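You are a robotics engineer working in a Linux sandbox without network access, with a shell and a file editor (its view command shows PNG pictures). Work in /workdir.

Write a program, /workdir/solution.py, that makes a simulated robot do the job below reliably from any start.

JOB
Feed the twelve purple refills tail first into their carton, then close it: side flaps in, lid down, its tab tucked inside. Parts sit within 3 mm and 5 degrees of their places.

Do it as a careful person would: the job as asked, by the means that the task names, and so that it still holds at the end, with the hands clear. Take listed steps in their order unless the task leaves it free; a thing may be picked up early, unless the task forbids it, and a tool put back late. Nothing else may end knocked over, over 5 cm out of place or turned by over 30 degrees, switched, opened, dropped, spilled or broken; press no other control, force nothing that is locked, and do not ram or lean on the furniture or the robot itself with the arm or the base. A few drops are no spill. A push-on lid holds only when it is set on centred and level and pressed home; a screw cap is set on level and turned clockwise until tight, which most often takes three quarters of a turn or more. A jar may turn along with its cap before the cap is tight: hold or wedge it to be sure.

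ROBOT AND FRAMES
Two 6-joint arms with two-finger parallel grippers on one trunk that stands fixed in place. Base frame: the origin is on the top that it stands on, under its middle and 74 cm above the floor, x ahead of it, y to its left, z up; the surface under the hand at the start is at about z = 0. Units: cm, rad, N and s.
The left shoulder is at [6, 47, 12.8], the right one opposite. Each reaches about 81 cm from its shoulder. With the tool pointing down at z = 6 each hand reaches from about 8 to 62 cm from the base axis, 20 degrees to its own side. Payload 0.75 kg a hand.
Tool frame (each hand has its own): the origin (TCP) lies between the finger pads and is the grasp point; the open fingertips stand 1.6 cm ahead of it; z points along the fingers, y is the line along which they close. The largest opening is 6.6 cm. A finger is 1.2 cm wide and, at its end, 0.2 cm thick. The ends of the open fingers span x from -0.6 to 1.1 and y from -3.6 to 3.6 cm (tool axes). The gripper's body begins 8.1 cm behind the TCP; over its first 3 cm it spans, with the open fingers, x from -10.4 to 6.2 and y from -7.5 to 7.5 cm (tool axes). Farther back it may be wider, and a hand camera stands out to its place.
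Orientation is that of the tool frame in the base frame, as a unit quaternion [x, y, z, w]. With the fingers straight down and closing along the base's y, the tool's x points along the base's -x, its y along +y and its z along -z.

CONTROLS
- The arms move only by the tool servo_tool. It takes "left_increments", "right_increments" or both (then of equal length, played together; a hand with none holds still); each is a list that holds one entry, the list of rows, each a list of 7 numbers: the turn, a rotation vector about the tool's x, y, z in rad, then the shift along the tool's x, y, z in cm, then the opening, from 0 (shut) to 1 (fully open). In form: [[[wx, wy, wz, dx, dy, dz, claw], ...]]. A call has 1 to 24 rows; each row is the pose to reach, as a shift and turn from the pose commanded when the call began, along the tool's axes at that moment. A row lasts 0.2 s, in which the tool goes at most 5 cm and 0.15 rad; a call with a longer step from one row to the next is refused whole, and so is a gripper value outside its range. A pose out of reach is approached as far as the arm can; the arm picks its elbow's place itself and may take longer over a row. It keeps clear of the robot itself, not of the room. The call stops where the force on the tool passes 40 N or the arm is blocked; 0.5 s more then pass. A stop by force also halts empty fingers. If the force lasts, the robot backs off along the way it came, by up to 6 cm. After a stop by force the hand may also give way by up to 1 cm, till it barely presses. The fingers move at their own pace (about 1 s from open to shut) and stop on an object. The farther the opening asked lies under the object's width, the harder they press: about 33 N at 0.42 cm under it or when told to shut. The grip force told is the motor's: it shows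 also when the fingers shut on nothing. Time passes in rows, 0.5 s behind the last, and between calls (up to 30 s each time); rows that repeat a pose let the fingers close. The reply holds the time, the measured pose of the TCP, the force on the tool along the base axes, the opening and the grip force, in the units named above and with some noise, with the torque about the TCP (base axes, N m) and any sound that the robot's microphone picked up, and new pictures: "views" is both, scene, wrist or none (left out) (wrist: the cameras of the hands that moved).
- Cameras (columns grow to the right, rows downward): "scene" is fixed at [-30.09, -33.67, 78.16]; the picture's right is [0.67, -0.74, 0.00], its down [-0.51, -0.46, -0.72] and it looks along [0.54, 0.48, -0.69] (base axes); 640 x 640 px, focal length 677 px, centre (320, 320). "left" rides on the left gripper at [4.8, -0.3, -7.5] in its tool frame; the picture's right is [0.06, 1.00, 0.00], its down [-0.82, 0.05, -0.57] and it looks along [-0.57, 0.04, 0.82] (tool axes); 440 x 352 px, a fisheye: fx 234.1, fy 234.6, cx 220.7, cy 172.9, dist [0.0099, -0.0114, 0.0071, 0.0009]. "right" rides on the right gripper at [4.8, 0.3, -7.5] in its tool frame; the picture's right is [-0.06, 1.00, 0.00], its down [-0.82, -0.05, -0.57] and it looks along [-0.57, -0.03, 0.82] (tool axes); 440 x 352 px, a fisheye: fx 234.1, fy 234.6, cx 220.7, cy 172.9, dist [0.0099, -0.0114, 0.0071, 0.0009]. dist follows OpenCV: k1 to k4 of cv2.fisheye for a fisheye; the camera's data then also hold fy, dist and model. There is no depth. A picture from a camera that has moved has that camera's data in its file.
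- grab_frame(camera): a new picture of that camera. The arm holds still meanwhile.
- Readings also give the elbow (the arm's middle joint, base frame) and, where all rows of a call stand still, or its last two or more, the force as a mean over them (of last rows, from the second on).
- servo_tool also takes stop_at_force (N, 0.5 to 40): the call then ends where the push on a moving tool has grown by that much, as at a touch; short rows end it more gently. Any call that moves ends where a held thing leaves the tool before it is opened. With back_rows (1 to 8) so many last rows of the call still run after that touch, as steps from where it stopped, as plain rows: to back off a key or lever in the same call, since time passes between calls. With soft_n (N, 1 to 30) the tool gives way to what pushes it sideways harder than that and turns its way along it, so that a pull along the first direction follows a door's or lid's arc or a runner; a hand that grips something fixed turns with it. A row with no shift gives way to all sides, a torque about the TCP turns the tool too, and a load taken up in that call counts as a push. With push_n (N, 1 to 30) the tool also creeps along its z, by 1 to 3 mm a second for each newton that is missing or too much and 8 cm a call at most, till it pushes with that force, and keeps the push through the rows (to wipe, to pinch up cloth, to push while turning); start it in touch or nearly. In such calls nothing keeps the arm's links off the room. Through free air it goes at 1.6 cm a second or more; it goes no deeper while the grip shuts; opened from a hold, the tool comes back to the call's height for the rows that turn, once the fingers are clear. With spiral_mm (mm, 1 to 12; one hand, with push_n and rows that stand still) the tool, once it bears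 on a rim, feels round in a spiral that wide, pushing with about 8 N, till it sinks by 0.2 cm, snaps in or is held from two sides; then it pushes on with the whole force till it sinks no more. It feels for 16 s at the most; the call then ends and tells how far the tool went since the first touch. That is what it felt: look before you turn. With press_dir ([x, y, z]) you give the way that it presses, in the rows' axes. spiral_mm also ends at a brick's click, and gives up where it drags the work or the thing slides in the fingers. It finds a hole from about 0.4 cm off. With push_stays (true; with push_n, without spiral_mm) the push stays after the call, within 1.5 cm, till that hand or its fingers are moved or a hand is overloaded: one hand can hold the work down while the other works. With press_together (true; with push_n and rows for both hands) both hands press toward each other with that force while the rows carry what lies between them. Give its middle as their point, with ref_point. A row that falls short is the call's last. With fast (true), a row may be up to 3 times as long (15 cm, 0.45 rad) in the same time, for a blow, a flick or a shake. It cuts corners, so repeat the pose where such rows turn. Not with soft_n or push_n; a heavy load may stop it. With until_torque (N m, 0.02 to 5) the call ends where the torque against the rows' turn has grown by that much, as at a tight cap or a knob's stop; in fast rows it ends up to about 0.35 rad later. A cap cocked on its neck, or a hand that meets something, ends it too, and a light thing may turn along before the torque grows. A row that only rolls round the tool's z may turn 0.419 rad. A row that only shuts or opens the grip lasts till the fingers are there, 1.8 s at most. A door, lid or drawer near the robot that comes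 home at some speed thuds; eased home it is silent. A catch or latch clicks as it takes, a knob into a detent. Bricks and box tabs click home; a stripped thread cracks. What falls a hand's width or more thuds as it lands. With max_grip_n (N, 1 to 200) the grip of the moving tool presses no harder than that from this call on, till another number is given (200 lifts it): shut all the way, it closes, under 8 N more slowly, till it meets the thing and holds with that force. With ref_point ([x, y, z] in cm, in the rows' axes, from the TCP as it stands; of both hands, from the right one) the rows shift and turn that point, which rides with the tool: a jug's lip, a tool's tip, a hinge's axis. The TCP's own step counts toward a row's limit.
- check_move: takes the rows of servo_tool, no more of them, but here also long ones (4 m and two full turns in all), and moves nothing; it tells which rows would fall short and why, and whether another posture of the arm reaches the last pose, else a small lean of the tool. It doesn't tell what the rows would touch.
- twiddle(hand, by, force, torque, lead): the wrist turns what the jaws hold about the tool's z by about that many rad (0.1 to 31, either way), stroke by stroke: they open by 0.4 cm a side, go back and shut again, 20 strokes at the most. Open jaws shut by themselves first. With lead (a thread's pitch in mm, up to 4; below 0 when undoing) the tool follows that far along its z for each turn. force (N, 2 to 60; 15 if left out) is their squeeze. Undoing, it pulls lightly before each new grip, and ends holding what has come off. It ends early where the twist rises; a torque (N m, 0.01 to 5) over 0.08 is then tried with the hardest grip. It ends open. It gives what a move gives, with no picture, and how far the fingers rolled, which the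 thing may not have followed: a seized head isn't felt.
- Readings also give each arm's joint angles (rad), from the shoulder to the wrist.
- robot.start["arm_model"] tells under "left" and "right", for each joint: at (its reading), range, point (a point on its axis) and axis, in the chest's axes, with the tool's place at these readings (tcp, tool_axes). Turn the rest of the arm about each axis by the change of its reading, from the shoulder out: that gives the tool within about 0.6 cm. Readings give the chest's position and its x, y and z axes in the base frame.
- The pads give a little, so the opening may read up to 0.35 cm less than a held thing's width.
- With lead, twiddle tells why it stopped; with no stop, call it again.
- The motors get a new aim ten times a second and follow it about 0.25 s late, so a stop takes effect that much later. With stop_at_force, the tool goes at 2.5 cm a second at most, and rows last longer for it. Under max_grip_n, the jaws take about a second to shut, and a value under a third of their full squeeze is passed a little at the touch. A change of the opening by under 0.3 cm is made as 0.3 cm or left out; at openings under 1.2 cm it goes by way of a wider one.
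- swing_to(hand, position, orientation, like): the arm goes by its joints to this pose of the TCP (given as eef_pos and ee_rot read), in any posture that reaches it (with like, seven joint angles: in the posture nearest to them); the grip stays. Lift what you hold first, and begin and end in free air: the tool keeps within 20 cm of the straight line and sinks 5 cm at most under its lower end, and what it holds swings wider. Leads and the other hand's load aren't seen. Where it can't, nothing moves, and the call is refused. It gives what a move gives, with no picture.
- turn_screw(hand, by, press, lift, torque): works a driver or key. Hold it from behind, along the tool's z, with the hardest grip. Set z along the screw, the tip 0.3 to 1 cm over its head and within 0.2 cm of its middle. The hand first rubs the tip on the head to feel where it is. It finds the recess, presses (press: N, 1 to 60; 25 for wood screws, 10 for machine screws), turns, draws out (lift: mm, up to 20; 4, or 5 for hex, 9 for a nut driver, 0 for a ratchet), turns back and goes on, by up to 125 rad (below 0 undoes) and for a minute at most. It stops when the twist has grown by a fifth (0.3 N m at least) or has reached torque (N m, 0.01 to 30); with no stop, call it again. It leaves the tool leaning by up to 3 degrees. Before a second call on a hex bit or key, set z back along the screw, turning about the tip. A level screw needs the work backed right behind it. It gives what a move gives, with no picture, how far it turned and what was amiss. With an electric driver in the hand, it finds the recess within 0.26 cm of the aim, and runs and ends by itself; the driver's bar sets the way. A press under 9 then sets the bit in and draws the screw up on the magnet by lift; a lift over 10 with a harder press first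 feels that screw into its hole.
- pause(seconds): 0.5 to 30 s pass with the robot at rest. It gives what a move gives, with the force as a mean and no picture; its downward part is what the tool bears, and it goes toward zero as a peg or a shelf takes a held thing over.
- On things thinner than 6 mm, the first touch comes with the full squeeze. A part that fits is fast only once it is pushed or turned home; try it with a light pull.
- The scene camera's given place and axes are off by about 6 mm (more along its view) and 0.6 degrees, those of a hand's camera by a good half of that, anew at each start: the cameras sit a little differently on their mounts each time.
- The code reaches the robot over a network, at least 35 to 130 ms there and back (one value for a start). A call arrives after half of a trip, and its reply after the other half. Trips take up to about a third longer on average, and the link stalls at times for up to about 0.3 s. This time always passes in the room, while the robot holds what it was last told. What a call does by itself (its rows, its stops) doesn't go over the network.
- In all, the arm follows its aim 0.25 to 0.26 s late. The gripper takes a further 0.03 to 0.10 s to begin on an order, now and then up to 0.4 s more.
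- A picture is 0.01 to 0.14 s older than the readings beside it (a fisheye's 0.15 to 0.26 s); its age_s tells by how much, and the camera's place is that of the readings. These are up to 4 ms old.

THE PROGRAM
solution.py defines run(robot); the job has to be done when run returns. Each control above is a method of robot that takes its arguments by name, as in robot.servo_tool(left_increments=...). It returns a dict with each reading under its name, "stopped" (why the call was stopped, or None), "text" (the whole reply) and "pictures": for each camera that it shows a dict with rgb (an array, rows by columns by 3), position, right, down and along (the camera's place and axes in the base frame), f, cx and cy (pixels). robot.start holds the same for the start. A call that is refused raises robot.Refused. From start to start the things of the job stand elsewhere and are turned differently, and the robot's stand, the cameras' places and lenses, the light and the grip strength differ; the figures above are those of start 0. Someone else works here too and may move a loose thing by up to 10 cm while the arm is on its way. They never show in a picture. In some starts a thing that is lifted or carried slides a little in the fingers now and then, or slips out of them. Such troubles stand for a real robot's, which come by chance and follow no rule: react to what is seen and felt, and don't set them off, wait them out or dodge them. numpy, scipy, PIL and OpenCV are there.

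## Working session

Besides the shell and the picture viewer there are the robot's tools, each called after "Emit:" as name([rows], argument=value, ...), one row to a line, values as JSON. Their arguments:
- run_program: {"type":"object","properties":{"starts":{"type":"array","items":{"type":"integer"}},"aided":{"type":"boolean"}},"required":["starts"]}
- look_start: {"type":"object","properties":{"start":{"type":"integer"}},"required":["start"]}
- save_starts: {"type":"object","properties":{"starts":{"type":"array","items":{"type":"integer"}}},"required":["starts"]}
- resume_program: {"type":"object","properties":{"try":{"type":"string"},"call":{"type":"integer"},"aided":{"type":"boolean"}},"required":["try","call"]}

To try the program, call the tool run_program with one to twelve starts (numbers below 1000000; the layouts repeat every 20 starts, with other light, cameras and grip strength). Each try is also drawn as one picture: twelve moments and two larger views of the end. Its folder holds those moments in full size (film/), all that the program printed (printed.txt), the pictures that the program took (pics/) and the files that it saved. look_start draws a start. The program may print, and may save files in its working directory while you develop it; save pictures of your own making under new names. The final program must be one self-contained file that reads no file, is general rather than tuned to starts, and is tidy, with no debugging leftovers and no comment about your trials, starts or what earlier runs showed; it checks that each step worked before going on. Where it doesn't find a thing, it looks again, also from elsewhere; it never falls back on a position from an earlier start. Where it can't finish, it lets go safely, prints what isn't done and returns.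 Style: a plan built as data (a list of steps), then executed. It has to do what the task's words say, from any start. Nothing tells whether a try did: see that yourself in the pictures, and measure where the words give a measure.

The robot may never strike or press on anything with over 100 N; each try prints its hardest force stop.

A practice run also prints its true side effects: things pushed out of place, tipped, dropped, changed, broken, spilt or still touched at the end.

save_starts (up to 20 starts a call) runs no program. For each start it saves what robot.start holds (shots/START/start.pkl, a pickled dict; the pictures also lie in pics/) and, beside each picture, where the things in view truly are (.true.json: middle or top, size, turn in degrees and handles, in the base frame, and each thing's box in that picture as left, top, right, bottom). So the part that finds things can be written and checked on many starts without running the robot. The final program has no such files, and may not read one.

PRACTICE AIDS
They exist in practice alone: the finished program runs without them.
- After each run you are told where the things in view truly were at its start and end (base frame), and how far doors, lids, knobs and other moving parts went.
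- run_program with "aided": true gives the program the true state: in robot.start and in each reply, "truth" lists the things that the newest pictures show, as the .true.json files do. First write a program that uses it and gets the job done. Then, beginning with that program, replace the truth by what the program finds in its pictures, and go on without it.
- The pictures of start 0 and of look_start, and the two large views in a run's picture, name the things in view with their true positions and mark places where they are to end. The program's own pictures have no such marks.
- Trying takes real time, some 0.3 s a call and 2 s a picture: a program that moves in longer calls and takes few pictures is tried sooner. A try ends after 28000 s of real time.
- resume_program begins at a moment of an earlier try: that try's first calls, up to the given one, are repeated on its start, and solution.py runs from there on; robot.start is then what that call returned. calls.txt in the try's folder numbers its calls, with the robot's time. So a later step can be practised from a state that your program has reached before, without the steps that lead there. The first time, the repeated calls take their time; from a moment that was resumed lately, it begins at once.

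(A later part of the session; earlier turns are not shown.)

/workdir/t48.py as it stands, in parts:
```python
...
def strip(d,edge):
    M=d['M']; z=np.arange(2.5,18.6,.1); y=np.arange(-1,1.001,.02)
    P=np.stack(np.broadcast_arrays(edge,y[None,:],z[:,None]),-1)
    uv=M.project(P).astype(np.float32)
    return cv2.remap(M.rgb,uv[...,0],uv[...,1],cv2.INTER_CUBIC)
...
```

Emit:
run_program(starts=[1021,1384], aided=true)

```text
start 1021: the program ran to its end; ended at 427 s after 334 calls; force stops 0; side effects: dozen refill is still touched; picture: runs/087_start1021/film.png
truly, at the start (base frame, cm): purple ink refill middle [14.8, 14.0, 10.3], turned 180.0 degrees; purple ink refill middle [22.8, 14.0, 10.3], turned 180.0 degrees; purple ink refill middle [14.8, 18.5, 10.3], turned 180.0 degrees; purple ink refill middle [22.8, 18.5, 10.3], turned 180.0 degrees; purple ink refill middle [14.8, 23.0, 10.3], turned 180.0 degrees; purple ink refill middle [22.8, 23.0, 10.3], turned 180.0 degrees; purple ink refill middle [14.8, -13.0, 10.3], turned 180.0 degrees; purple ink refill middle [22.8, -13.0, 10.3], turned 180.0 degrees; purple ink refill middle [14.8, -17.5, 10.3], turned 180.0 degrees; purple ink refill middle [22.8, -17.5, 10.3], turned 180.0 degrees; purple ink refill middle [14.8, -22.0, 10.3], turned 180.0 degrees; purple ink refill middle [22.8, -22.0, 10.3], turned 180.0 degrees; purple ink carton tuck tab middle [23.4, 0.5, 24.1], turned to 12.0 degrees (shut 100.0, open 0.0); purple ink carton lid middle [22.0, 0.5, 21.7], turned to 122.0 degrees (shut 0.0, open 150.0); purple ink carton left flap middle [19.0, 3.6, 21.1], turned to 112.0 degrees (shut 0.0, open 140.0); purple ink carton right flap middle [19.0, -2.7, 21.0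], turned to 118.0 degrees (shut 0.0, open 140.0)
truly, at the end (base frame, cm): purple ink refill middle [17.3, -0.7, 10.5], turned -4.0 degrees; purple ink refill middle [22.8, 14.0, 10.3], turned 180.0 degrees; purple ink refill middle [18.5, -0.6, 10.5], turned -3.0 degrees; purple ink refill middle [17.9, -0.7, 10.5], turned -2.0 degrees; purple ink refill middle [19.8, -0.6, 10.5], turned -8.0 degrees; purple ink refill middle [19.1, -0.7, 10.5], turned 0.0 degrees; purple ink refill middle [17.0, 0.8, 31.7], turned -96.0 degrees; purple ink refill middle [22.8, -13.0, 10.3], turned 180.0 degrees; purple ink refill middle [18.4, 1.8, 10.5], turned -4.0 degrees; purple ink refill middle [16.8, 1.6, 10.5], turned 87.0 degrees; purple ink refill middle [19.7, 1.8, 10.5], turned 1.0 degrees; purple ink refill middle [19.2, 1.6, 10.5], turned 9.0 degrees; purple ink carton tuck tab middle [23.6, 0.5, 24.1], turned to 12.0 degrees (shut 100.0, open 0.0); purple ink carton lid middle [22.1, 0.5, 21.7], turned to 122.8 degrees (shut 0.0, open 150.0); purple ink carton left flap middle [19.0, 3.6, 21.1], turned to 112.0 degrees (shut 0.0, open 140.0); purple ink carton right flap middle [19.0, -2.6, 21.0], turned to 118.1 degrees (shut 0.0, open 140.0)
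truly, parts that move: purple ink carton tuck tab turns from 100 (shut) to 0 (open) degrees: 12 at the start, 12 to 12 on the way, 12 at the end; purple ink carton lid turns from 0 (shut) to 150 (open) degrees: 122 at the start, 122 to 124.2 on the way, 122.8 at the end; purple ink carton left flap turns from 0 (shut) to 140 (open) degrees: 112 at the start, 112 to 112 on the way, 112 at the end; purple ink carton right flap turns from 0 (shut) to 140 (open) degrees: 118 at the start, 118 to 118.1 on the way, 118.1 at the end
feed refill 10: the refill's tail has caught at the mouth
feed refill 10: the refill's tail has caught at the mouth
feed refill 10: the refill's tail has caught at the mouth
Not done: feed refill 10; feed refill 11; feed refill 12; look
lef 112 lid 122.9 rig 118 tuc 12 [2.1 0. ]

start 1384: the program ran to its end; ended at 529 s after 404 calls; force stops 0; side effects: none; picture: runs/087_start1384/film.png
truly, at the start (base frame, cm): purple ink refill middle [14.8, 14.0, 10.3], turned -180.0 degrees; purple ink refill middle [22.8, 14.0, 10.3], turned -180.0 degrees; purple ink refill middle [14.8, 18.5, 10.3], turned -180.0 degrees; purple ink refill middle [22.8, 18.5, 10.3], turned -180.0 degrees; purple ink refill middle [14.8, 23.0, 10.3], turned -180.0 degrees; purple ink refill middle [22.8, 23.0, 10.3], turned -180.0 degrees; purple ink refill middle [14.8, -13.0, 10.3], turned -180.0 degrees; purple ink refill middle [22.8, -13.0, 10.3], turned -180.0 degrees; purple ink refill middle [14.8, -17.5, 10.3], turned -180.0 degrees; purple ink refill middle [22.8, -17.5, 10.3], turned -180.0 degrees; purple ink refill middle [14.8, -22.0, 10.3], turned -180.0 degrees; purple ink refill middle [22.8, -22.0, 10.3], turned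 -180.0 degrees; purple ink carton tuck tab middle [23.4, 0.5, 24.1], turned to 12.0 degrees (shut 100.0, open 0.0); purple ink carton lid middle [22.0, 0.5, 21.7], turned to 122.0 degrees (shut 0.0, open 150.0); purple ink carton right flap middle [19.0, -2.7, 21.0], turned to 118.0 degrees (shut 0.0, open 140.0); purple ink carton left flap middle [18.9, 3.6, 21.1], turned to 112.0 degrees (shut 0.0, open 140.0)
truly, at the end (base frame, cm): purple ink refill middle [18.4, 0.2, 10.5], turned 168.0 degrees; purple ink refill middle [17.0, -0.8, 10.5], turned -175.0 degrees; purple ink refill middle [19.8, -0.8, 10.5], turned 179.0 degrees; purple ink refill middle [19.3, -0.8, 10.5], turned 180.0 degrees; purple ink refill middle [18.8, -0.8, 10.5], turned 180.0 degrees; purple ink refill middle [20.5, -0.7, 10.5], turned -167.0 degrees; purple ink refill middle [18.2, 1.7, 10.5], turned 174.0 degrees; purple ink refill middle [17.7, 1.8, 10.5], turned -180.0 degrees; purple ink refill middle [19.5, 1.8, 10.5], turned -179.0 degrees; purple ink refill middle [19.0, 1.8, 10.5], turned -180.0 degrees; purple ink refill middle [20.7, 1.7, 10.5], turned -178.0 degrees; purple ink refill middle [20.1, 1.7, 10.5], turned -165.0 degrees; purple ink carton left flap middle [18.9, 3.8, 20.9], turned to 126.1 degrees (shut 0.0, open 140.0); purple ink carton tuck tab middle [23.3, 0.5, 24.2], turned to 12.0 degrees (shut 100.0, open 0.0); purple ink carton lid middle [22.0, 0.5, 21.7], turned to 120.4 degrees (shut 0.0, open 150.0); purple ink carton right flap middle [18.9, -2.7, 21.0], turned to 118.1 degrees (shut 0.0, open 140.0)
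truly, parts that move: purple ink carton tuck tab turns from 100 (shut) to 0 (open) degrees: 12 at the start, 12 to 12 on the way, 12 at the end; purple ink carton lid turns from 0 (shut) to 150 (open) degrees: 122 at the start, 120.4 to 122.4 on the way, 120.4 at the end; purple ink carton right flap turns from 0 (shut) to 140 (open) degrees: 118 at the start, 118 to 118.1 on the way, 118.1 at the end; purple ink carton left flap turns from 0 (shut) to 140 (open) degrees: 112 at the start, 112 to 126.1 on the way, 126.1 at the end
feed refill 9: the refill's tail has caught at the mouth
feed refill 9: the refill's tail has caught at the mouth
Done: twelve refills are in the carton, and it is closed.
lef 126.1 lid 120.4 rig 118.1 tuc 12 [2. 0.]
```

```bash
cd /workdir && cut -d' ' -f3- runs/087_start1021/creep.txt; python3 fc.py steps runs/087_start1021 runs/087_start1384| cut -c1-200
```

```text
1 l goal [ 0.77 -0.94  4.74] err [-0.23 -0.17  0.96] [-1.37 -0.14 -0.42] lead [ 0.28 -0.06  0.44] [-0.72 -0.33  0.07]
1 l goal [ 0.77 -0.94  4.74] err [0.08 0.   0.01] [ 0.06 -0.05 -0.11] lead [ 0.21 -0.03  0.44] [-0.82 -0.22  0.13]
1 l goal [ 0.77 -0.94  4.74] err [-0.04  0.06 -0.01] [ 0.12  0.03 -0.14] lead [ 0.28 -0.07  0.45] [-0.92 -0.29  0.23]
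1 l goal [ 1.77 -1.14  4.24] err [-0.04 -0.05  0.04] [ 0.04  0.07 -0.18] lead [ 0.26 -0.    0.41] [-0.9  -0.32  0.29]
2 r goal [0.58 0.94 4.46] err [-0.68  0.23  0.76] [ 1.19 -0.22  0.75] lead [ 0.3  -0.01  0.53] [ 0.78 -0.38 -0.29]
2 r goal [0.58 0.94 4.46] err [-0.   -0.02  0.06] [ 0.01  0.03 -0.01] lead [0.31 0.03 0.47] [ 0.76 -0.45 -0.35]
2 r goal [0.58 0.94 4.46] err [ 0.03 -0.02 -0.13] [-0.03 -0.02  0.05] lead [0.27 0.03 0.62] [ 0.79 -0.41 -0.39]
2 r goal [1.58 1.14 3.96] err [-0.    0.01  0.03] [ 0.13  0.05 -0.03] lead [0.26 0.05 0.5 ] [ 0.66 -0.49 -0.3 ]
3 r goal [1.16 1.14 3.5 ] err [-0.06 -0.01  0.  ] [-0.12 -0.02  0.06] lead [0.33 0.01 0.52] [ 0.84 -0.43 -0.41]
3 r goal [1.16 1.14 3.5 ] err [-0.03 -0.    0.03] [-0.19 -0.11  0.01] lead [ 0.36 -0.03  0.52] [ 0.96 -0.36 -0.41]
4 l goal [ 0.87 -1.14  3.69] err [-0.05  0.01 -0.  ] [-0.13  0.09  0.17] lead [ 0.27 -0.09  0.43] [-0.74 -0.35  0.03]
5 l goal [ 0.45 -1.14  3.95] err [ 0.08 -0.01  0.02] [-0.04 -0.13 -0.03] lead [ 0.23 -0.06  0.42] [-0.82 -0.16  0.23]
6 r goal [0.26 1.14 3.81] err [-0.07  0.01 -0.01] [-0.06 -0.02  0.02] lead [ 0.38 -0.01  0.53] [ 0.89 -0.38 -0.4 ]
6 r goal [0.26 1.14 3.81] err [ 0.05 -0.03 -0.  ] [ 0.08  0.06 -0.11] lead [0.28 0.05 0.53] [ 0.81 -0.43 -0.28]
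7 r goal [-0.16  1.14  3.64] err [0.05 0.07 0.08] [ 0.2  -0.02  0.11] lead [ 0.3  -0.    0.44] [ 0.69 -0.36 -0.48]
8 l goal [-0.45 -1.14  3.63] err [ 0.13  0.09 -0.24] [ 0.15 -0.11  0.06] lead [ 0.22 -0.11  0.65] [-1.   -0.23  0.18]
8 l goal [-0.45 -1.14  3.63] err [ 0.07 -0.07 -0.04] [-0.23 -0.01  0.1 ] lead [ 0.19 -0.09  0.54] [-0.61 -0.25  0.04]
9 l goal [-0.87 -1.14  3.58] err [ 0.   -0.01  0.19] [0.13 0.06 0.06] lead [ 0.2  -0.03  0.34] [-0.92 -0.27  0.04]
087_start1021
  1 t-0.0,0.0 L 1.7,1.3|1+0 R 
  2 t-0.0,0.0 L 2.0,1.3|1+0 R 1.7,1.2|2-5
  3 t-0.0,0.0 L 2.0,1.3|1+0 R 1.3,1.2|2-5 1.8,1.2|2-4
  4 t-0.0,0.0 L 0.7,1.2|0+4 2.0,1.3|1+0 R 1.3,1.2|1-1 1.8,1.3|1-3
  5 t-0.0,0.0 L 0.5,1.1|0+1 1.1,1.1|1+3 2.0,1.2|1-2 R 1.3,1.2|1+2 1.8,1.3|1-2
  6 t-0.0,0.0 L 0.5,1.2|0-2 1.0,1.2|0+2 1.9,1.2|0-3 R 0.2,1.1|0-1 1.2,1.2|0+2 1.7,1.3|0-1
  7 t-0.0,0.0 L 0.6,1.2|0-2 1.2,1.3|0+5 2.0,1.3|0+83 R -1.1,1.1|7+0 0.4,1.1|0-6 1.3,1.2|0+6 1.8,1.3|0+0
  8 t-0.0,0.0 L -0.4,1.3|0+0 0.6,1.2|0-7 1.2,1.3|0+3 2.0,1.3|0-3 R -1.8,1.1|2-1 0.4,1.1|0+78 1.2,1.2|0+0 1.8,1.3|0-2
  9 t-0.0,0.0 L -1.4,1.2|3-2 -0.9,1.3|4+0 -0.3,1.2|6-3 0.3,1.3|6+0 1.0,1.2|6-6 R -2.0,1.1|0+2 -0.4,1.2|5-5 0.4,1.1|6+7 0.9,1.3|6+0
087_start1384
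  1 t-0.0,-0.1 L -0.1,1.3|13+0 R 
  2 t-0.0,0.1 L -1.3,1.2|6+0 R 1.5,1.2|0+0
  3 t-0.0,0.1 L -1.3,1.2|6+0 R 1.1,1.2|0+0 1.9,1.2|2+0
  4 t-0.0,0.1 L -1.3,1.2|6+0 0.9,1.2|0+2 R 1.5,1.2|2+1 1.9,1.2|2+1
  5 t-0.0,0.0 L -1.3,1.2|5+0 0.4,1.2|0+0 0.9,1.2|0+6 R 1.5,1.2|2+1 1.9,1.2|2+1
  6 t-0.0,0.0 L -1.3,1.2|5+0 0.8,1.2|2-1 1.3,1.2|2+3 R 0.5,1.1|3-4 1.5,1.2|2+2 1.9,1.2|2+1
  7 t-0.0,0.1 L -1.8,1.2|3+0 0.8,1.2|2-1 1.3,1.2|2+3 R -0.4,1.2|0+0 0.6,1.1|2-3 1.5,1.2|2+2 1.9,1.2|2+1
  8 t-0.1,0.0 L -2.0,1.3|0+6 -0.3,1.1|0+0 0.5,1.3|0+0 1.0,1.3|0+1 R -1.8,1.2|0+1 0.2,1.0|0+0 1.5,1.2|2+1 1.9,1.2|2+1
  9 t-0.1,0.0 L -0.6,0.3|4-1 -0.1,1.3|4+1 0.4,1.3|3+0 0.9,1.3|3+0 1.5,1.3|3-1 R 0.1,1.2|4+0 0.6,1.2|3+0 1.3,1.2|2+8 1.9,1.2|1+2
  10 t-0.1,0.0 L -0.4,0.4|2-7 0.0,1.3|2+0 0.5,1.3|2+0 1.1,1.3|1+0 1.7,1.3|1+14 R -0.7,1.1|3-6 0.2,1.2|2+1 0.7,1.2|2+1 1.3,1.2|1+17 1.9,1.2|1+2
  11 t-0.1,0.0 L -0.4,0.4|2-8 0.0,1.3|2+0 0.5,1.3|2+0 1.0,1.3|1+0 1.7,1.2|1+13 R -1.6,1.2|0+3 -0.7,1.1|3-5 0.2,1.3|2+1 0.7,1.3|2+1 1.3,1.2|1+15 1.9,1.2|1+2
  12 t-0.1,0.0 L -1.8,1.3|0+5 -0.4,0.3|2-12 0.0,1.3|2+0 0.5,1.3|2+0 1.0,1.3|1-1 1.7,1.2|1+13 R -1.1,1.3|2+0 -0.6,1.2|2-6 0.2,1.3|2+0 0.7,1.3|2+1 1.3,1.2|1+15 1.9,1.2|1+2
  end t-0.1,0.0 L -1.8,1.3|0+5 -0.4,0.3|2-12 0.0,1.3|2+0 0.5,1.3|2+0 1.0,1.3|1-1 1.7,1.2|1+13 R -1.1,1.3|2+0 -0.6,1.2|2-6 0.2,1.3|2+0 0.7,1.3|2+1 1.3,1.2|1+15 1.9,1.2|1+2
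  end t-0.1,0.0 L -1.8,1.3|0+5 -0.4,0.3|2-12 0.0,1.3|2+0 0.5,1.3|2+0 1.0,1.3|1-1 1.7,1.2|1+13 R -1.1,1.3|2+0 -0.6,1.2|2-6 0.2,1.3|2+0 0.7,1.3|2+1 1.3,1.2|1+15 1.9,1.2|1+2
```

```bash
cd /workdir && cat > fc.py <<'E'
import sys,json,numpy as np
def pack(j):
    O=np.array(j['O']); R=[]
    for t in j['truth']:
        if t['name']=='purple ink refill' and abs(t['centre'][1]-O[1])<4 and t['centre'][2]<25:
            yaw=(t['yaw']+90)%180-90
            R.append((*(np.array(t['centre'])-O),(90-t['tilt'])*np.sign(np.cos(np.radians(t['yaw']+180))),yaw,t['tilt'],t['yaw']))
    return sorted(R,key=lambda r:r[0])
def top(j):
    O=np.array(j['O']); s=''
    for t in j['truth']:
        if t['name'].endswith('refill carton'): s+='c%.1f,%.1f '%tuple((np.array(t['centre'])-O)[:2])
        if t['name'].endswith('lid'): s+='t%.1f,%.1f '%tuple((np.array(t['pivot'])-O-[2.1,0,0])[:2])
    return s
def f(r):
    lean=abs(90-r[5]); way='' if lean==0 else '<>'[int(np.cos(np.radians(r[6]))*(90-r[5])>0)]
    return '%.1f,%.1f%s%d%+d%s'%(r[0],abs(r[1]),way or '|',lean,r[4],'^%.1f'%(r[2]-10.5) if r[2]>10.7 else '')
def fmt(j):
    R=pack(j); return top(j)+'L '+' '.join(f(r) for r in R if r[1]<0)+' R '+' '.join(f(r) for r in R if r[1]>=0)
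if __name__=='__main__':
    mode=sys.argv[1]
    for d in sys.argv[2:]:
        J=[json.loads(l) for l in open(d+'/truth.txt')]; print(d[5:])
        if mode=='land':
            rel=[l.split(' ',3)[3].strip() for l in open(d+'/release.txt')]
            H=[i for i,j in enumerate(J) if j['tag'].startswith('held')]
            for i,r in zip(H,rel):
                h=max(pack(J[i]),key=lambda r:r[2]); a=[q for q in pack(J[i+1]) if q[1]*h[1]>0]
                print(' ',r,f(h),'->',f(a[-1]) if a else '',top(J[i]))
        elif mode=='steps':
            for j in J:
                if not j['tag'].startswith('held'): print(' ',j['tag'].replace('feed refill ',''),fmt(j))
        else:
            for tag in mode.split(','):
                K=[j for j in J if j['tag']==tag]
                if K: print(' ',tag,fmt(K[-1]))
E
python3 fc.py steps runs/084_start3136; cat src/e55.py; for d in runs/06[4-9]* runs/07[0-8]*; do [ -f $d/truth.txt ] && grep -l -E '"tag": "(tuck|shut|clos|tilt)' $d/truth.txt; done
```

```text
084_start3136
  w 1 down t-0.0,0.0 L -1.2,0.7<4-1^3.3 R 
  w 1 steady t-0.1,0.0 L -1.2,1.1<3+2^2.0 R 
  w 1 edge t-0.1,0.0 L -1.7,1.1<3+6^1.8 R 
  1 t-0.0,0.0 L 0.5,1.1<12+0 R 
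D.trace=False
def leans():
    T=[(*(np.array(t['centre'])-D.O),t['tilt']) for t in D.truth if t['name']=='purple ink refill']
    S=sorted([r for r in T if abs(r[1])<4],key=lambda r:-r[0])
    return ''.join('.' if r[3]==90 else 'abcdefghijklmnopqrstuvwxyz'[r[3]-91] if r[3]>90 else str(90-r[3]) for r in S)+' %.2f'%np.mean([r[0] for r in S] or [9])
def see(arm,tag):
    arm.cell.picture(arm.name); dump(tag); log('ob',D.n,tag,leans(),parts(),tips(arm))
_gl=Arm.glide
def glide(self,*a,**k):
    _gl(self,*a,**k); see(self,sys._getframe(1).f_code.co_name)
Arm.glide=glide
def trial(cell,attempt):
    arm=cell.arms['left']; at=lambda x:steep(arm,x,0,20.6)
    arm.move(steep(arm,0,0,25),opening=OPENING); arm.look(); arm.move(at(0),speed=1); arm.look(); see(arm,'astride')
    for x in (1.7,-1.7,1.7,-1.5,1.3,-1.3,1.2,-1.1):
        arm.move(at(x),speed=.15); see(arm,'push %.1f'%x); arm.move(at(0),speed=.15); see(arm,'back')
    arm.move(steep(arm,0,0,27))
PLAN[20:]=[Step('trial',trial,(),1)]
def carry_out(cell,step,_c=carry_out):
    if step.words=='trial': state_of(cell,20)
    return _c(cell,step)
runs/064_start1384/truth.txt
runs/065_start1384/truth.txt
runs/066_start1384/truth.txt
```

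```bash
cd /workdir && ls -la src && cat mk.sh && wc -l src/*.py && cat src/e64.py
```

```text
total 372
drwxr-xr-x  2 agent agent  4096 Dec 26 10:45 .
drwxr-xr-x 13 agent agent  4096 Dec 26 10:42 ..
-rw-r--r--  1 agent agent  4686 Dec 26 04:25 a_geo.py
-rw-r--r--  1 agent agent  9749 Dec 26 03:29 b_board.py
-rw-r--r--  1 agent agent 15264 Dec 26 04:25 c_arm.py
-rw-r--r--  1 agent agent  1028 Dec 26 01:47 closure_ok.txt
-rw-r--r--  1 agent agent 16265 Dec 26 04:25 d_job.py
-rw-r--r--  1 agent agent  2690 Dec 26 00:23 e10.py
-rw-r--r--  1 agent agent   939 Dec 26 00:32 e11.py
-rw-r--r--  1 agent agent  2532 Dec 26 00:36 e12.py
-rw-r--r--  1 agent agent   956 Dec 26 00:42 e13.py
-rw-r--r--  1 agent agent  3143 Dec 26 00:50 e14.py
-rw-r--r--  1 agent agent  3441 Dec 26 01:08 e15.py
-rw-r--r--  1 agent agent   375 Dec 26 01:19 e16.py
-rw-r--r--  1 agent agent   958 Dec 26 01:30 e17.py
-rw-r--r--  1 agent agent   953 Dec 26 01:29 e18.py
-rw-r--r--  1 agent agent   965 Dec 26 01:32 e19.py
-rw-r--r--  1 agent agent  1138 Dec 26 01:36 e20.py
-rw-r--r--  1 agent agent  1028 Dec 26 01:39 e21.py
-rw-r--r--  1 agent agent  1019 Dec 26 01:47 e22.py
-rw-r--r--  1 agent agent  3558 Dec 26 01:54 e23.py
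-rw-r--r--  1 agent agent  5781 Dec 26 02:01 e24.py
-rw-r--r--  1 agent agent  1312 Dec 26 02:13 e25.py
-rw-r--r--  1 agent agent  1616 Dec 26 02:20 e26.py
-rw-r--r--  1 agent agent   756 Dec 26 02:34 e27.py
-rw-r--r--  1 agent agent  5457 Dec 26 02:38 e28.py
-rw-r--r--  1 agent agent   416 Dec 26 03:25 e29.py
-rw-r--r--  1 agent agent    14 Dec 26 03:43 e30.py
-rw-r--r--  1 agent agent   359 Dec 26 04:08 e31.py
-rw-r--r--  1 agent agent    12 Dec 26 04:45 e32.py
-rw-r--r--  1 agent agent   841 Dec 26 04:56 e33.py
-rw-r--r--  1 agent agent  1211 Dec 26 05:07 e34.py
-rw-r--r--  1 agent agent  2395 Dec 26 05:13 e35.py
-rw-r--r--  1 agent agent  3008 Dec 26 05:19 e36.py
-rw-r--r--  1 agent agent  2103 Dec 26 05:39 e37.py
-rw-r--r--  1 agent agent   865 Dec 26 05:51 e38.py
-rw-r--r--  1 agent agent   848 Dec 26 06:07 e39.py
-rw-r--r--  1 agent agent  2803 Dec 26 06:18 e40.py
-rw-r--r--  1 agent agent  3352 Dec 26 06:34 e41.py
-rw-r--r--  1 agent agent  1579 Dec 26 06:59 e42.py
-rw-r--r--  1 agent agent  1283 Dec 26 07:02 e43.py
-rw-r--r--  1 agent agent  1640 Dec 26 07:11 e44.py
-rw-r--r--  1 agent agent   733 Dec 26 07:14 e45.py
-rw-r--r--  1 agent agent  1624 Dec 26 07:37 e46.py
-rw-r--r--  1 agent agent  2806 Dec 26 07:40 e47.py
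-rw-r--r--  1 agent agent  1263 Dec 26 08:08 e48.py
-rw-r--r--  1 agent agent  1447 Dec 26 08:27 e49.py
-rw-r--r--  1 agent agent  2479 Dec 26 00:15 e5.py
-rw-r--r--  1 agent agent  2728 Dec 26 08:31 e50.py
-rw-r--r--  1 agent agent   831 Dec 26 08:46 e51.py
-rw-r--r--  1 agent agent  2051 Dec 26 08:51 e52.py
-rw-r--r--  1 agent agent  1518 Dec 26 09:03 e53.py
-rw-r--r--  1 agent agent   893 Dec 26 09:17 e54.py
-rw-r--r--  1 agent agent  1108 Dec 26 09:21 e55.py
-rw-r--r--  1 agent agent  3390 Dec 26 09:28 e56.py
-rw-r--r--  1 agent agent   542 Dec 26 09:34 e57.py
-rw-r--r--  1 agent agent  3892 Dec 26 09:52 e58.py
-rw-r--r--  1 agent agent   775 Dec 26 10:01 e59.py
-rw-r--r--  1 agent agent  1258 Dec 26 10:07 e60.py
-rw-r--r--  1 agent agent  6287 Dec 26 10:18 e61.py
-rw-r--r--  1 agent agent  1517 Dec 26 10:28 e62.py
-rw-r--r--  1 agent agent    12 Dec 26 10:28 e62a.py
-rw-r--r--  1 agent agent  1288 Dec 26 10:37 e63.py
-rw-r--r--  1 agent agent  3246 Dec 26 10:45 e64.py
-rw-r--r--  1 agent agent  1540 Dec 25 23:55 e7.py
-rw-r--r--  1 agent agent  2234 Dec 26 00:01 e8.py
-rw-r--r--  1 agent agent  1029 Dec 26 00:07 e9.py
-rw-r--r--  1 agent agent 35805 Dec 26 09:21 s_state.py
-rw-r--r--  1 agent agent  2153 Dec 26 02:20 y_close.py
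-rw-r--r--  1 agent agent   846 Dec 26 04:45 y_fill.py
-rw-r--r--  1 agent agent  1529 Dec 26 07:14 y_ob.py
-rw-r--r--  1 agent agent  6334 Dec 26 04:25 z_dbg.py
#!/bin/sh
cd /workdir/src; cat "$@" > ../solution.py
   126 src/a_geo.py
   193 src/b_board.py
   318 src/c_arm.py
   420 src/d_job.py
    54 src/e10.py
    17 src/e11.py
    42 src/e12.py
    19 src/e13.py
    58 src/e14.py
    59 src/e15.py
     9 src/e16.py
    17 src/e17.py
    18 src/e18.py
    12 src/e19.py
    16 src/e20.py
    15 src/e21.py
    19 src/e22.py
    58 src/e23.py
    85 src/e24.py
    23 src/e25.py
    22 src/e26.py
    13 src/e27.py
    79 src/e28.py
    10 src/e29.py
     1 src/e30.py
     9 src/e31.py
     1 src/e32.py
    16 src/e33.py
    16 src/e34.py
    45 src/e35.py
    56 src/e36.py
    34 src/e37.py
    17 src/e38.py
    14 src/e39.py
    56 src/e40.py
    66 src/e41.py
    22 src/e42.py
    21 src/e43.py
    23 src/e44.py
    10 src/e45.py
    28 src/e46.py
    56 src/e47.py
    22 src/e48.py
    23 src/e49.py
    45 src/e5.py
    55 src/e50.py
    14 src/e51.py
    46 src/e52.py
    32 src/e53.py
    12 src/e54.py
    21 src/e55.py
    67 src/e56.py
     7 src/e57.py
    85 src/e58.py
    15 src/e59.py
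    19 src/e60.py
   127 src/e61.py
    25 src/e62.py
     1 src/e62a.py
    21 src/e63.py
    70 src/e64.py
    29 src/e7.py
    34 src/e8.py
    19 src/e9.py
     1 src/s_state.py
    34 src/y_close.py
    20 src/y_fill.py
    29 src/y_ob.py
   114 src/z_dbg.py
  3180 total
GRASP=19.35; SIDE=1.14
def pick(arm):
    slot = next((slot for slot in arm.cell.slots if slot[1] * arm.side > 0), None)
    x, y = slot[0], abs(slot[1])
    over, head = steep(arm, x, y + 0.85, 22.3), steep(arm, x, y + 0.85, GRASP)
    arm.move(steep(arm, x, y, 26), over, opening=2.6)
    arm.cell.survey()
    arm.look()
    arm.settle(over, 0.3, 1)
    arm.move(head, speed=1.2)
    arm.settle(head, 0.15, 2)
    arm.look()
    arm.grip(0, 5)
    arm.load = Load(arm, slot)
    p, R = arm.pose()
    arm.load.depth = SLOT_FOOT+LENGTH-(p+R@TIP)[2]
    arm.cell.slots.remove(slot)
    arm.move((p + [0, 0, 6], R), speed=1.2)
def watch(arm,tag):
    if D.watch: arm.cell.picture(arm.name); dump('w %s %s'%(D.step[12:],tag))
D.watch=False
def led(arm,pose):
    p,R=arm.as_read(*pose); lead=np.mean(arm.leads[-3:],0)
    return p+lead[:3],turn(lead[3:])@R
def stroke(load,goal,room,again):
    arm=load.arm; out=-arm.side; lean=-np.clip((.9-room)*1.5,0,1.1)
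    at=lambda t,u:load.pose(goal+[-room*t,-.3*out*t,5*u],lean*t)
    slack=DEAD_BAND*[-1,1,1,1,-1,-1]
    rows=[(1,0),(1.2,0),(1,.5),(1,1),(1,1),(1,1)] if again else []
    rows+=[(t,t) for t in (.8,.6,.4,.2,0,0,0)]
    arm.play([(*led(arm,at(*r)),slack) for r in rows])
    p,R=arm.reading(); arm.leads.append(np.r_[arm.aim[0]-p,turn_of(arm.aim[1]@R.T)])
    arm.locate()
    tail,up=load.where(); off=np.degrees(turn_of(arm.pose()[1]@load.pose(goal)[1].T))
    log('creep',D.step,arm.name[0],'goal',goal,'err',tail-goal,off,'lead',arm.leads[-1][:3],np.degrees(arm.leads[-1][3:]))
    return tail-goal,off
def lower(load,n):
    arm=load.arm; out=-arm.side; mouth=load.where()[0][0]
    goal=np.array([XS[n]+BIAS[arm.name],SIDE*out,CORNERS[n]-LENGTH+load.depth]); room=min(.9,XS[n]+1.97)
    first=not hasattr(arm,'leads'); start=goal-[room+first,.3*out,-5]; lean=-np.clip((.9-room)*1.5,0,1.1)
    arm.move(load.pose([mouth,.7*out,17],lean),load.pose(start,lean),speed=1)
    watch(arm,'down')
    if first:
        p,R=arm.reading(); arm.leads=[np.r_[arm.aim[0]-p,turn_of(arm.aim[1]@R.T)]]
        for i in range(3): stroke(load,goal-[1,.2*out,-.5],room,i>0); arm.leads=arm.leads[i==0:]
    for i in range(4):
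        err,off=stroke(load,goal,room,i>0 or first)
        if err[0]>-.06 and abs(err[1])<.08 and abs(err[2])<.25 and abs(off).max()<.3: break
def _lg(arm, tight):
    arm.load = None
    arm.grip(0.6)
    p, R = arm.pose()
    arm.move((p + [-.1, 0, 2.0], R), speed=1)
    arm.move(steep(arm, -.3, 0, 26),opening=5.3); arm.move(steep(arm, -.3, 0, 24.5),speed=1)
    keep(arm,arm.locate() or arm.camera(),'fill')
    arm.move(steep(arm, 0, 0, 26),steep(arm, 0, 12, 27))
_let_go=_lg
def feed(cell, attempt, hand, n):
    arm = cell.arms[hand]; other,=[a for a in cell.arms.values() if a is not arm]
    if abs(other.pose()[0][1]) < 22: park(other)
    if arm.load is None: pick(arm)
    enter(arm.load, max(-1.97 if n==11 else -1.85,min(-.2,XS[n]-1)), -0.6 * arm.side)
    lower(arm.load, n)
    let_go(arm, False)
BIAS={'left':0,'right':.05}
XS=[1.775-.66*(n//2)-.245*(n%2) for n in range(12)]
CORNERS=[20.9,20.55]+[20.35]*10
PLAN[4:16]=[Step(f"feed refill {n + 1}", feed, (("left","right","right","left")[n%4], n), 3) for n in range(12)]
def put_back(arm): pass
fill_only()
```

```bash
cd /workdir && cat src/c_arm.py
```

```text
# ---------------------------------------------------------------- the arms

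OPENING = 6.6
# A finger's outline as its hand's camera sees it, wide open, in the tool frame.
FINGER = np.array([[1.852, 5.299, -3.171], [0.858, 3.332, 1.637], [-0.105, 3.286, 1.532], [-2.067, 3.772, -4.5]])
TIP = np.array([-0.1, 0, 1.55])            # the lowest corner of the shut fingers
POSTURE = [0.8, -0.4, 0, 2.0, 0.5, 0.9, 2.3]
DEAD_BAND = np.array([4, 8, 5.5, 3.5, 3.5, 3.5]) * 1e-3   # rad that a joint trails its aim by friction
SAG = 1.0                  # by which a hand hangs under its aim


class Trouble(Exception):
    """A step could not be done."""


class Dropped(Trouble):
    """The refill has left the fingers."""


def fit_fingers(given, brightness):
    """A hand camera laid onto the outline of its open fingers, and the share of the worse one that matches."""
    points, tangents = [], []
    for side in (1, -1):
        corners = FINGER * [1, side, 1]
        for i, (first, last, count) in enumerate([(0.05, 0.92, 14), (0.25, 0.75, 5), (0.04, 0.95, 24)]):
            edge = corners[i + 1] - corners[i]
            points += [corners[i] + t * edge for t in np.linspace(first, last, count)]
            tangents += [side * unit(edge)] * count
    points, tangents = np.array(points), np.array(tangents)
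    stiffness = np.diag(1 / np.array([0.9, 0.9, 1.2, 0.0105, 0.0105, 0.0105]) ** 2)
    strain = np.zeros(6)
    for reach in (20, 12, 6, 3, 2):
        camera = given.nudged(strain)
        uv, n, _ = camera.normals(points, tangents)
        offset, rise = steepest_rise(np.sqrt(brightness), uv, n, reach)
        good = rise > 0.3 * np.median(rise)
        step, rest = robust_step(camera.slopes(points[good], n[good]), offset[good],
                                 max(0.5, reach / 5), stiffness, strain)
        strain = strain + step
    good[good] = abs(rest) < 0.7
    return given.nudged(strain), good.reshape(2, -1).mean(1).min()


def past_fingers(mount, width):
    """1 where a hand's camera sees past its own fingers, else 0."""
    height, breadth = mount.rgb.shape[:2]
    free = np.ones((height, breadth), np.uint8)
    for side, far in ((1, breadth + 50), (-1, -50)):
        a, b, c, d = (FINGER - [0, (OPENING - width) / 2, 0]) * [1, side, 1]
        uv = mount.project([a, (a + b) / 2, b, c, d, d + 0.45 * (d - c)])
        corners = np.vstack([[far, uv[0, 1] - 12], uv[0] - [0, 10], uv[1:],
                             [uv[-1, 0], height + 50], [far, height + 50]])
        cv2.fillPoly(free, [np.round(corners).astype(np.int32)], 0)
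    return cv2.erode(free, np.ones((9, 9), np.uint8)).astype(np.float32)


class Offsets:
    """How far a hand truly is from its readings (a shift and a turn, base frame).

    This is a smooth function of the hand's pose, learnt from all its pictures as a Gaussian
    process. The board may drift meanwhile; its age counts how far it may have done so.
    """

    SPREAD = np.diag(np.array([1.2, 1.2, 1.2, 0.05, 0.05, 0.05]) ** 2)
    DRIFT = np.diag(np.array([0.01, 0.01, 0, 0, 0, 0.0002]) ** 2)

    def __init__(self):
        self.seen, self.firmness, self.pull = np.zeros((0, 13)), [], []
        self.weights, self.gain = np.zeros(0), np.zeros((0, 0))

    @staticmethod
    def key(p, R, age):
        return np.r_[p / 40, R.ravel() / 1.8, age][None]

    def kernel(self, a, b):
        d = cdist(a[:, :12], b[:, :12])
        smooth = 1 + np.exp(-d * d / 2) + 0.003 * np.exp(-3 * d)
        return np.kron(smooth, self.SPREAD) + np.kron(np.minimum.outer(a[:, 12], b[:, 12]), self.DRIFT)

    def mean(self, key):
        return self.kernel(key, self.seen) @ self.weights

    def doubt(self, key):
        k = self.kernel(key, self.seen)
        return self.kernel(key, key) - k @ self.gain @ k.T

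    def learn(self, key, offset, firmness):
        """Takes in the offset that a picture gave when weighed against what was known."""
        self.pull.append(firmness @ offset + np.linalg.solve(self.doubt(key), offset - self.mean(key)))
        self.firmness.append(firmness)
        self.seen = np.vstack([self.seen, key])
        firm = block_diag(*self.firmness)
        inverse = np.linalg.inv(np.eye(len(firm)) + firm @ self.kernel(self.seen, self.seen))
        self.weights, self.gain = inverse @ np.concatenate(self.pull), inverse @ firm


class Arm:
    """One arm, steered in the board's frame. Its camera tells how far the readings are off."""

    def __init__(self, cell, name):
        self.cell, self.name = cell, name
        self.side = 1 if name == "left" else -1
        start = cell.robot.start
        self.model = {key: np.array(value) for key, value in start["arm_model"][name].items()}
        camera, (p, R) = Camera(start["pictures"][name]), self.reading()
        self.given = self.mount = camera.at(R.T @ (camera.p - p), R.T @ camera.R)
        self.brightest = blurred(camera.rgb).mean(2)
        self.offsets = Offsets()
        self.aim, self.slack, self.opening = self.reading(), np.zeros(6), OPENING
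        self.meant = None          # where the last move led, had nothing held the tool back
        self.load = None

    def reading(self):
        state = self.cell.state
        return (np.array(state[self.name + "_eef_pos"], float),
                Rotation.from_quat(state[self.name + "_ee_rot"]).as_matrix())

    def width(self):
        return self.cell.state[self.name + "_grip_width"]

    def joints(self):
        return np.array(self.cell.state[self.name + "_joint angles"], float)

    def pose(self):
        """Where the tool truly is on the board."""
        p, R = self.reading()
        offset = self.offsets.mean(Offsets.key(p, R, self.cell.age))
        return self.cell.axes.T @ (p + offset[:3] - self.cell.origin), self.cell.axes.T @ turn(offset[3:]) @ R

    def as_read(self, p, R):
        """What the readings are where the tool truly is at this pose on the board."""
        true = read = self.cell.origin + self.cell.axes @ p, self.cell.axes @ R
        for _ in range(3):
            offset = self.offsets.mean(Offsets.key(*read, self.cell.age))
            read = true[0] - offset[:3], turn(-offset[3:]) @ true[1]
        return read

    def tilted(self, tilt, roll=0.0):
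        """Fingers closing along x, leaning by tilt toward this arm, their ends swung to +x by roll."""
        s, c = np.sin(np.radians(tilt)), np.cos(np.radians(tilt))
        return turn([0, -np.radians(roll), 0]) @ axes([0, -self.side * s, -c], [0, -self.side * c, s])

    def jacobian(self, joints):
        model, R, t, lines = self.model, np.eye(3), np.zeros(3), []
        for axis, point, angle in zip(model["axis"], model["point"], joints - model["at"]):
            lines.append((R @ axis, R @ point + t))
            step = turn(axis * angle)
            t, R = t + R @ (point - step @ point), R @ step
        tcp = R @ model["tcp"] + t
        return np.array([np.r_[np.cross(a, tcp - o), a] for a, o in lines if a.any()]).T

    def aims(self, start, way, speed, least=1):
        """Aims that lead the tool from start (as read) along the way, each joint's friction allowed for."""
        joints = self.joints()
        driven = self.model["axis"].any(1)
        p, R = start
        lead, lead_turn, slack = self.aim[0] - p, self.aim[1] @ R.T, self.slack
        for goal, goal_R in (self.as_read(*pose) for pose in way):
            step = np.r_[goal - p, turn_of(goal_R @ R.T)]
            count = max(least, int(max(np.linalg.norm(step[:3]) / speed, np.linalg.norm(step[3:]) / 0.1)) + 1)
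            for _ in range(count):
                p, R = p + step[:3] / count, turn(step[3:] / count) @ R
                J = self.jacobian(joints)
                change = np.linalg.lstsq(J, step / count, rcond=1e-4)[0]
                joints[driven] += change
                slack = np.where(abs(change) * count > 0.001, DEAD_BAND * np.sign(change), slack)
                extra = J @ (slack - self.slack)
                yield p + lead + extra[:3], turn(extra[3:]) @ lead_turn @ R, slack

    def play(self, aims, openings=None, **options):
        """Sends the aims, with an opening in cm for each; False where card sliding off a finger cut that short."""
        steps = list(zip(aims, openings or [self.opening] * len(aims)))
        for i in range(0, len(steps), 24):
            p0, R0 = self.aim
            part = steps[i:i + 24]
            rows = [np.r_[turn_of(R0.T @ R), R0.T @ (p - p0), opening / OPENING].tolist() for (p, R, _), opening in part]
            stopped = self.cell.call("servo_tool", **{self.name + "_increments": [rows]}, **options)["stopped"]
            (p, R, self.slack), self.opening = part[-1]
            self.aim = self.reading() if stopped else (p, R)
            if stopped:
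                self.meant = self.pose()
                if "held thing" not in stopped:
                    raise Trouble(stopped)
                if self.load is not None:
                    raise Dropped("the refill has slipped out")
                arm = self.cell.arms["left" if "left hand" in stopped else "right"]
                arm.aim = p, R = arm.reading()
                arm.play([(p + [0, 0, SAG], R, arm.slack)] * 2)
                return False
        return True

    def move(self, *way, speed=2.5, opening=None, **options):
        """Goes through the poses (position, axes) at speed cm a row."""
        if opening is not None:
            self.opening = opening
        aims = list(self.aims(self.reading(), way, speed))
        self.meant = way[-1]
        if not self.play(aims + aims[-1:], **options):
            self.move(way[-1], speed=speed)

    def glide(self, pose, opening=0.0, pressing=False, **options):
        """Goes slowly to the pose, the opening in step. A pressing tool does not make up for its lag."""
        aims = list(self.aims(self.as_read(*self.meant) if pressing else self.reading(), [pose], 1.0, 6))
        openings = np.linspace(self.opening, opening, len(aims) + 1)[1:].tolist()
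        self.meant = pose
        if not self.play(aims + aims[-1:], openings + [opening], **options):
            self.move(pose, speed=0.5)

    def miss(self, pose):
        """How far the tool is from the pose, in cm, a turn counted at 15 cm from it."""
        p, R = self.pose()
        return max(np.linalg.norm(p - pose[0]), 15 * np.linalg.norm(turn_of(pose[1] @ R.T)))

    def settle(self, pose, within=0.12, tries=3):
        for _ in range(tries):
            if self.miss(pose) < within:
                break
            self.move(pose, speed=1.5)
        self.meant = pose

    def creep(self, point, goal):
        """Edges a point of the tool frame to an x and y by shoulder and elbow, which slip least."""
        for _ in range(16):
            p, R = self.pose()
            gap = goal - (p + R @ point)[:2]
            if abs(gap).max() < 0.07:
                break
            J = self.jacobian(self.joints())[:, [0, 2]]
            motion = self.cell.axes.T @ (J[:3] + np.cross(J[3:].T, self.reading()[1] @ point).T)
            change = np.linalg.solve(motion[:2], gap)
            change = np.where(abs(change) > 0.001, np.clip(change, -0.003, 0.003), 0)
            slack = self.slack.copy()
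            slack[[0, 2]] = np.where(change, DEAD_BAND[[0, 2]] * np.sign(change), slack[[0, 2]])
            step = J @ (change + 0.3 * (slack - self.slack)[[0, 2]])
            self.play([(self.aim[0] + step[:3], turn(step[3:]) @ self.aim[1], slack)] * 2)

    def grip(self, opening, rows=4, **options):
        self.opening = opening
        self.play([(*self.aim, self.slack)] * rows, **options)

    def swing(self, pose):
        p, R = self.as_read(*pose)
        self.cell.call("swing_to", hand=self.name, position=p.tolist(), like=POSTURE,
                       orientation=Rotation.from_matrix(R).as_quat().tolist())
        self.cell.call("pause", seconds=1)
        self.aim, self.slack = (p, R), np.zeros(6)

    def calibrate(self):
        """Finds how the camera sits on the hand. Only the fingers stay dark in all pictures."""
        self.brightest = np.maximum(self.brightest, blurred(self.camera().rgb).mean(2))
        self.mount, match = fit_fingers(self.given, self.brightest)
        if match < 0.7:
            raise Trouble(f"the {self.name} hand's camera does not make out its fingers")

    def camera(self):
        """A new picture, placed on the board by the readings."""
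        p, R = self.pose()
        return Camera(self.cell.picture(self.name)).at(p + R @ self.mount.p, R @ self.mount.R)

    def locate(self):
        """Corrects the readings by a picture of the board; returns the camera, or None."""
        cell, guess = self.cell, self.camera()
        p, R = self.reading()
        key, free = Offsets.key(p, R, cell.age), past_fingers(self.mount, self.width())
        to_nudge = np.kron(np.eye(2), cell.axes.T)
        to_nudge[:3, 3:] = cell.axes.T @ np.cross(np.eye(3), R @ self.mount.p).T
        doubt = to_nudge @ self.offsets.doubt(key) @ to_nudge.T
        span = min(9, int(np.degrees(3 * np.sqrt(doubt.diagonal()[3:].max()))))
        start = aim(guess, cell.slots, free, span) if span > 1 else guess
        camera, match, firmness = fit_board(start, cell.slots, free, guess, EDGE_NOISE ** 2 * np.linalg.inv(doubt))
        if match < 0.6:
            return None
        true_R = cell.axes @ camera.R @ self.mount.R.T
        offset = np.r_[cell.origin + cell.axes @ camera.p - true_R @ self.mount.p - p, turn_of(true_R @ R.T)]
        self.offsets.learn(key, offset, to_nudge.T @ firmness @ to_nudge / EDGE_NOISE ** 2)
        cell.age += 1
        return camera

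    def look(self):
        """Like locate, for places where the hand must not go on unless it has seen the board."""
        camera = self.locate() or self.locate()
        if camera is None:
            raise Trouble(f"the {self.name} hand's camera does not find the board")
        return camera


class Cell:
    """The robot, its newest readings and what is known of the board."""

    def __init__(self, robot):
        self.robot, self.state = robot, dict(robot.start)
        self.origin, self.axes, self.view = np.zeros(3), np.eye(3), None
        self.slots, self.age = list(SLOTS), 0
        self.arms = {name: Arm(self, name) for name in ("left", "right")}

    def call(self, control, **arguments):
        reply = getattr(self.robot, control)(**arguments)
        self.state.update(reply)
        return reply

    def picture(self, camera):
        return self.call("grab_frame", camera=camera)["pictures"][camera]

    def survey(self):
        """A new scene picture placed in the board's frame, which follows the board where that has moved."""
        camera, known = Camera(self.picture("scene")), self.view
        view = find_board(camera, self.slots, known)
        if view is None:
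            return known and camera.at(known.p, known.R)
        ends = np.array([[0, 22, 6], [0, -22, 6]])
        moved = known is not None and abs(view.project(ends) - known.project(ends)).max() > 2.5
        if known is None or moved:
            self.view, (self.origin, self.axes) = view, board_frame(camera, view)
        if moved:
            self.age += 2500
            raise Trouble("the board has moved")
        return view
```

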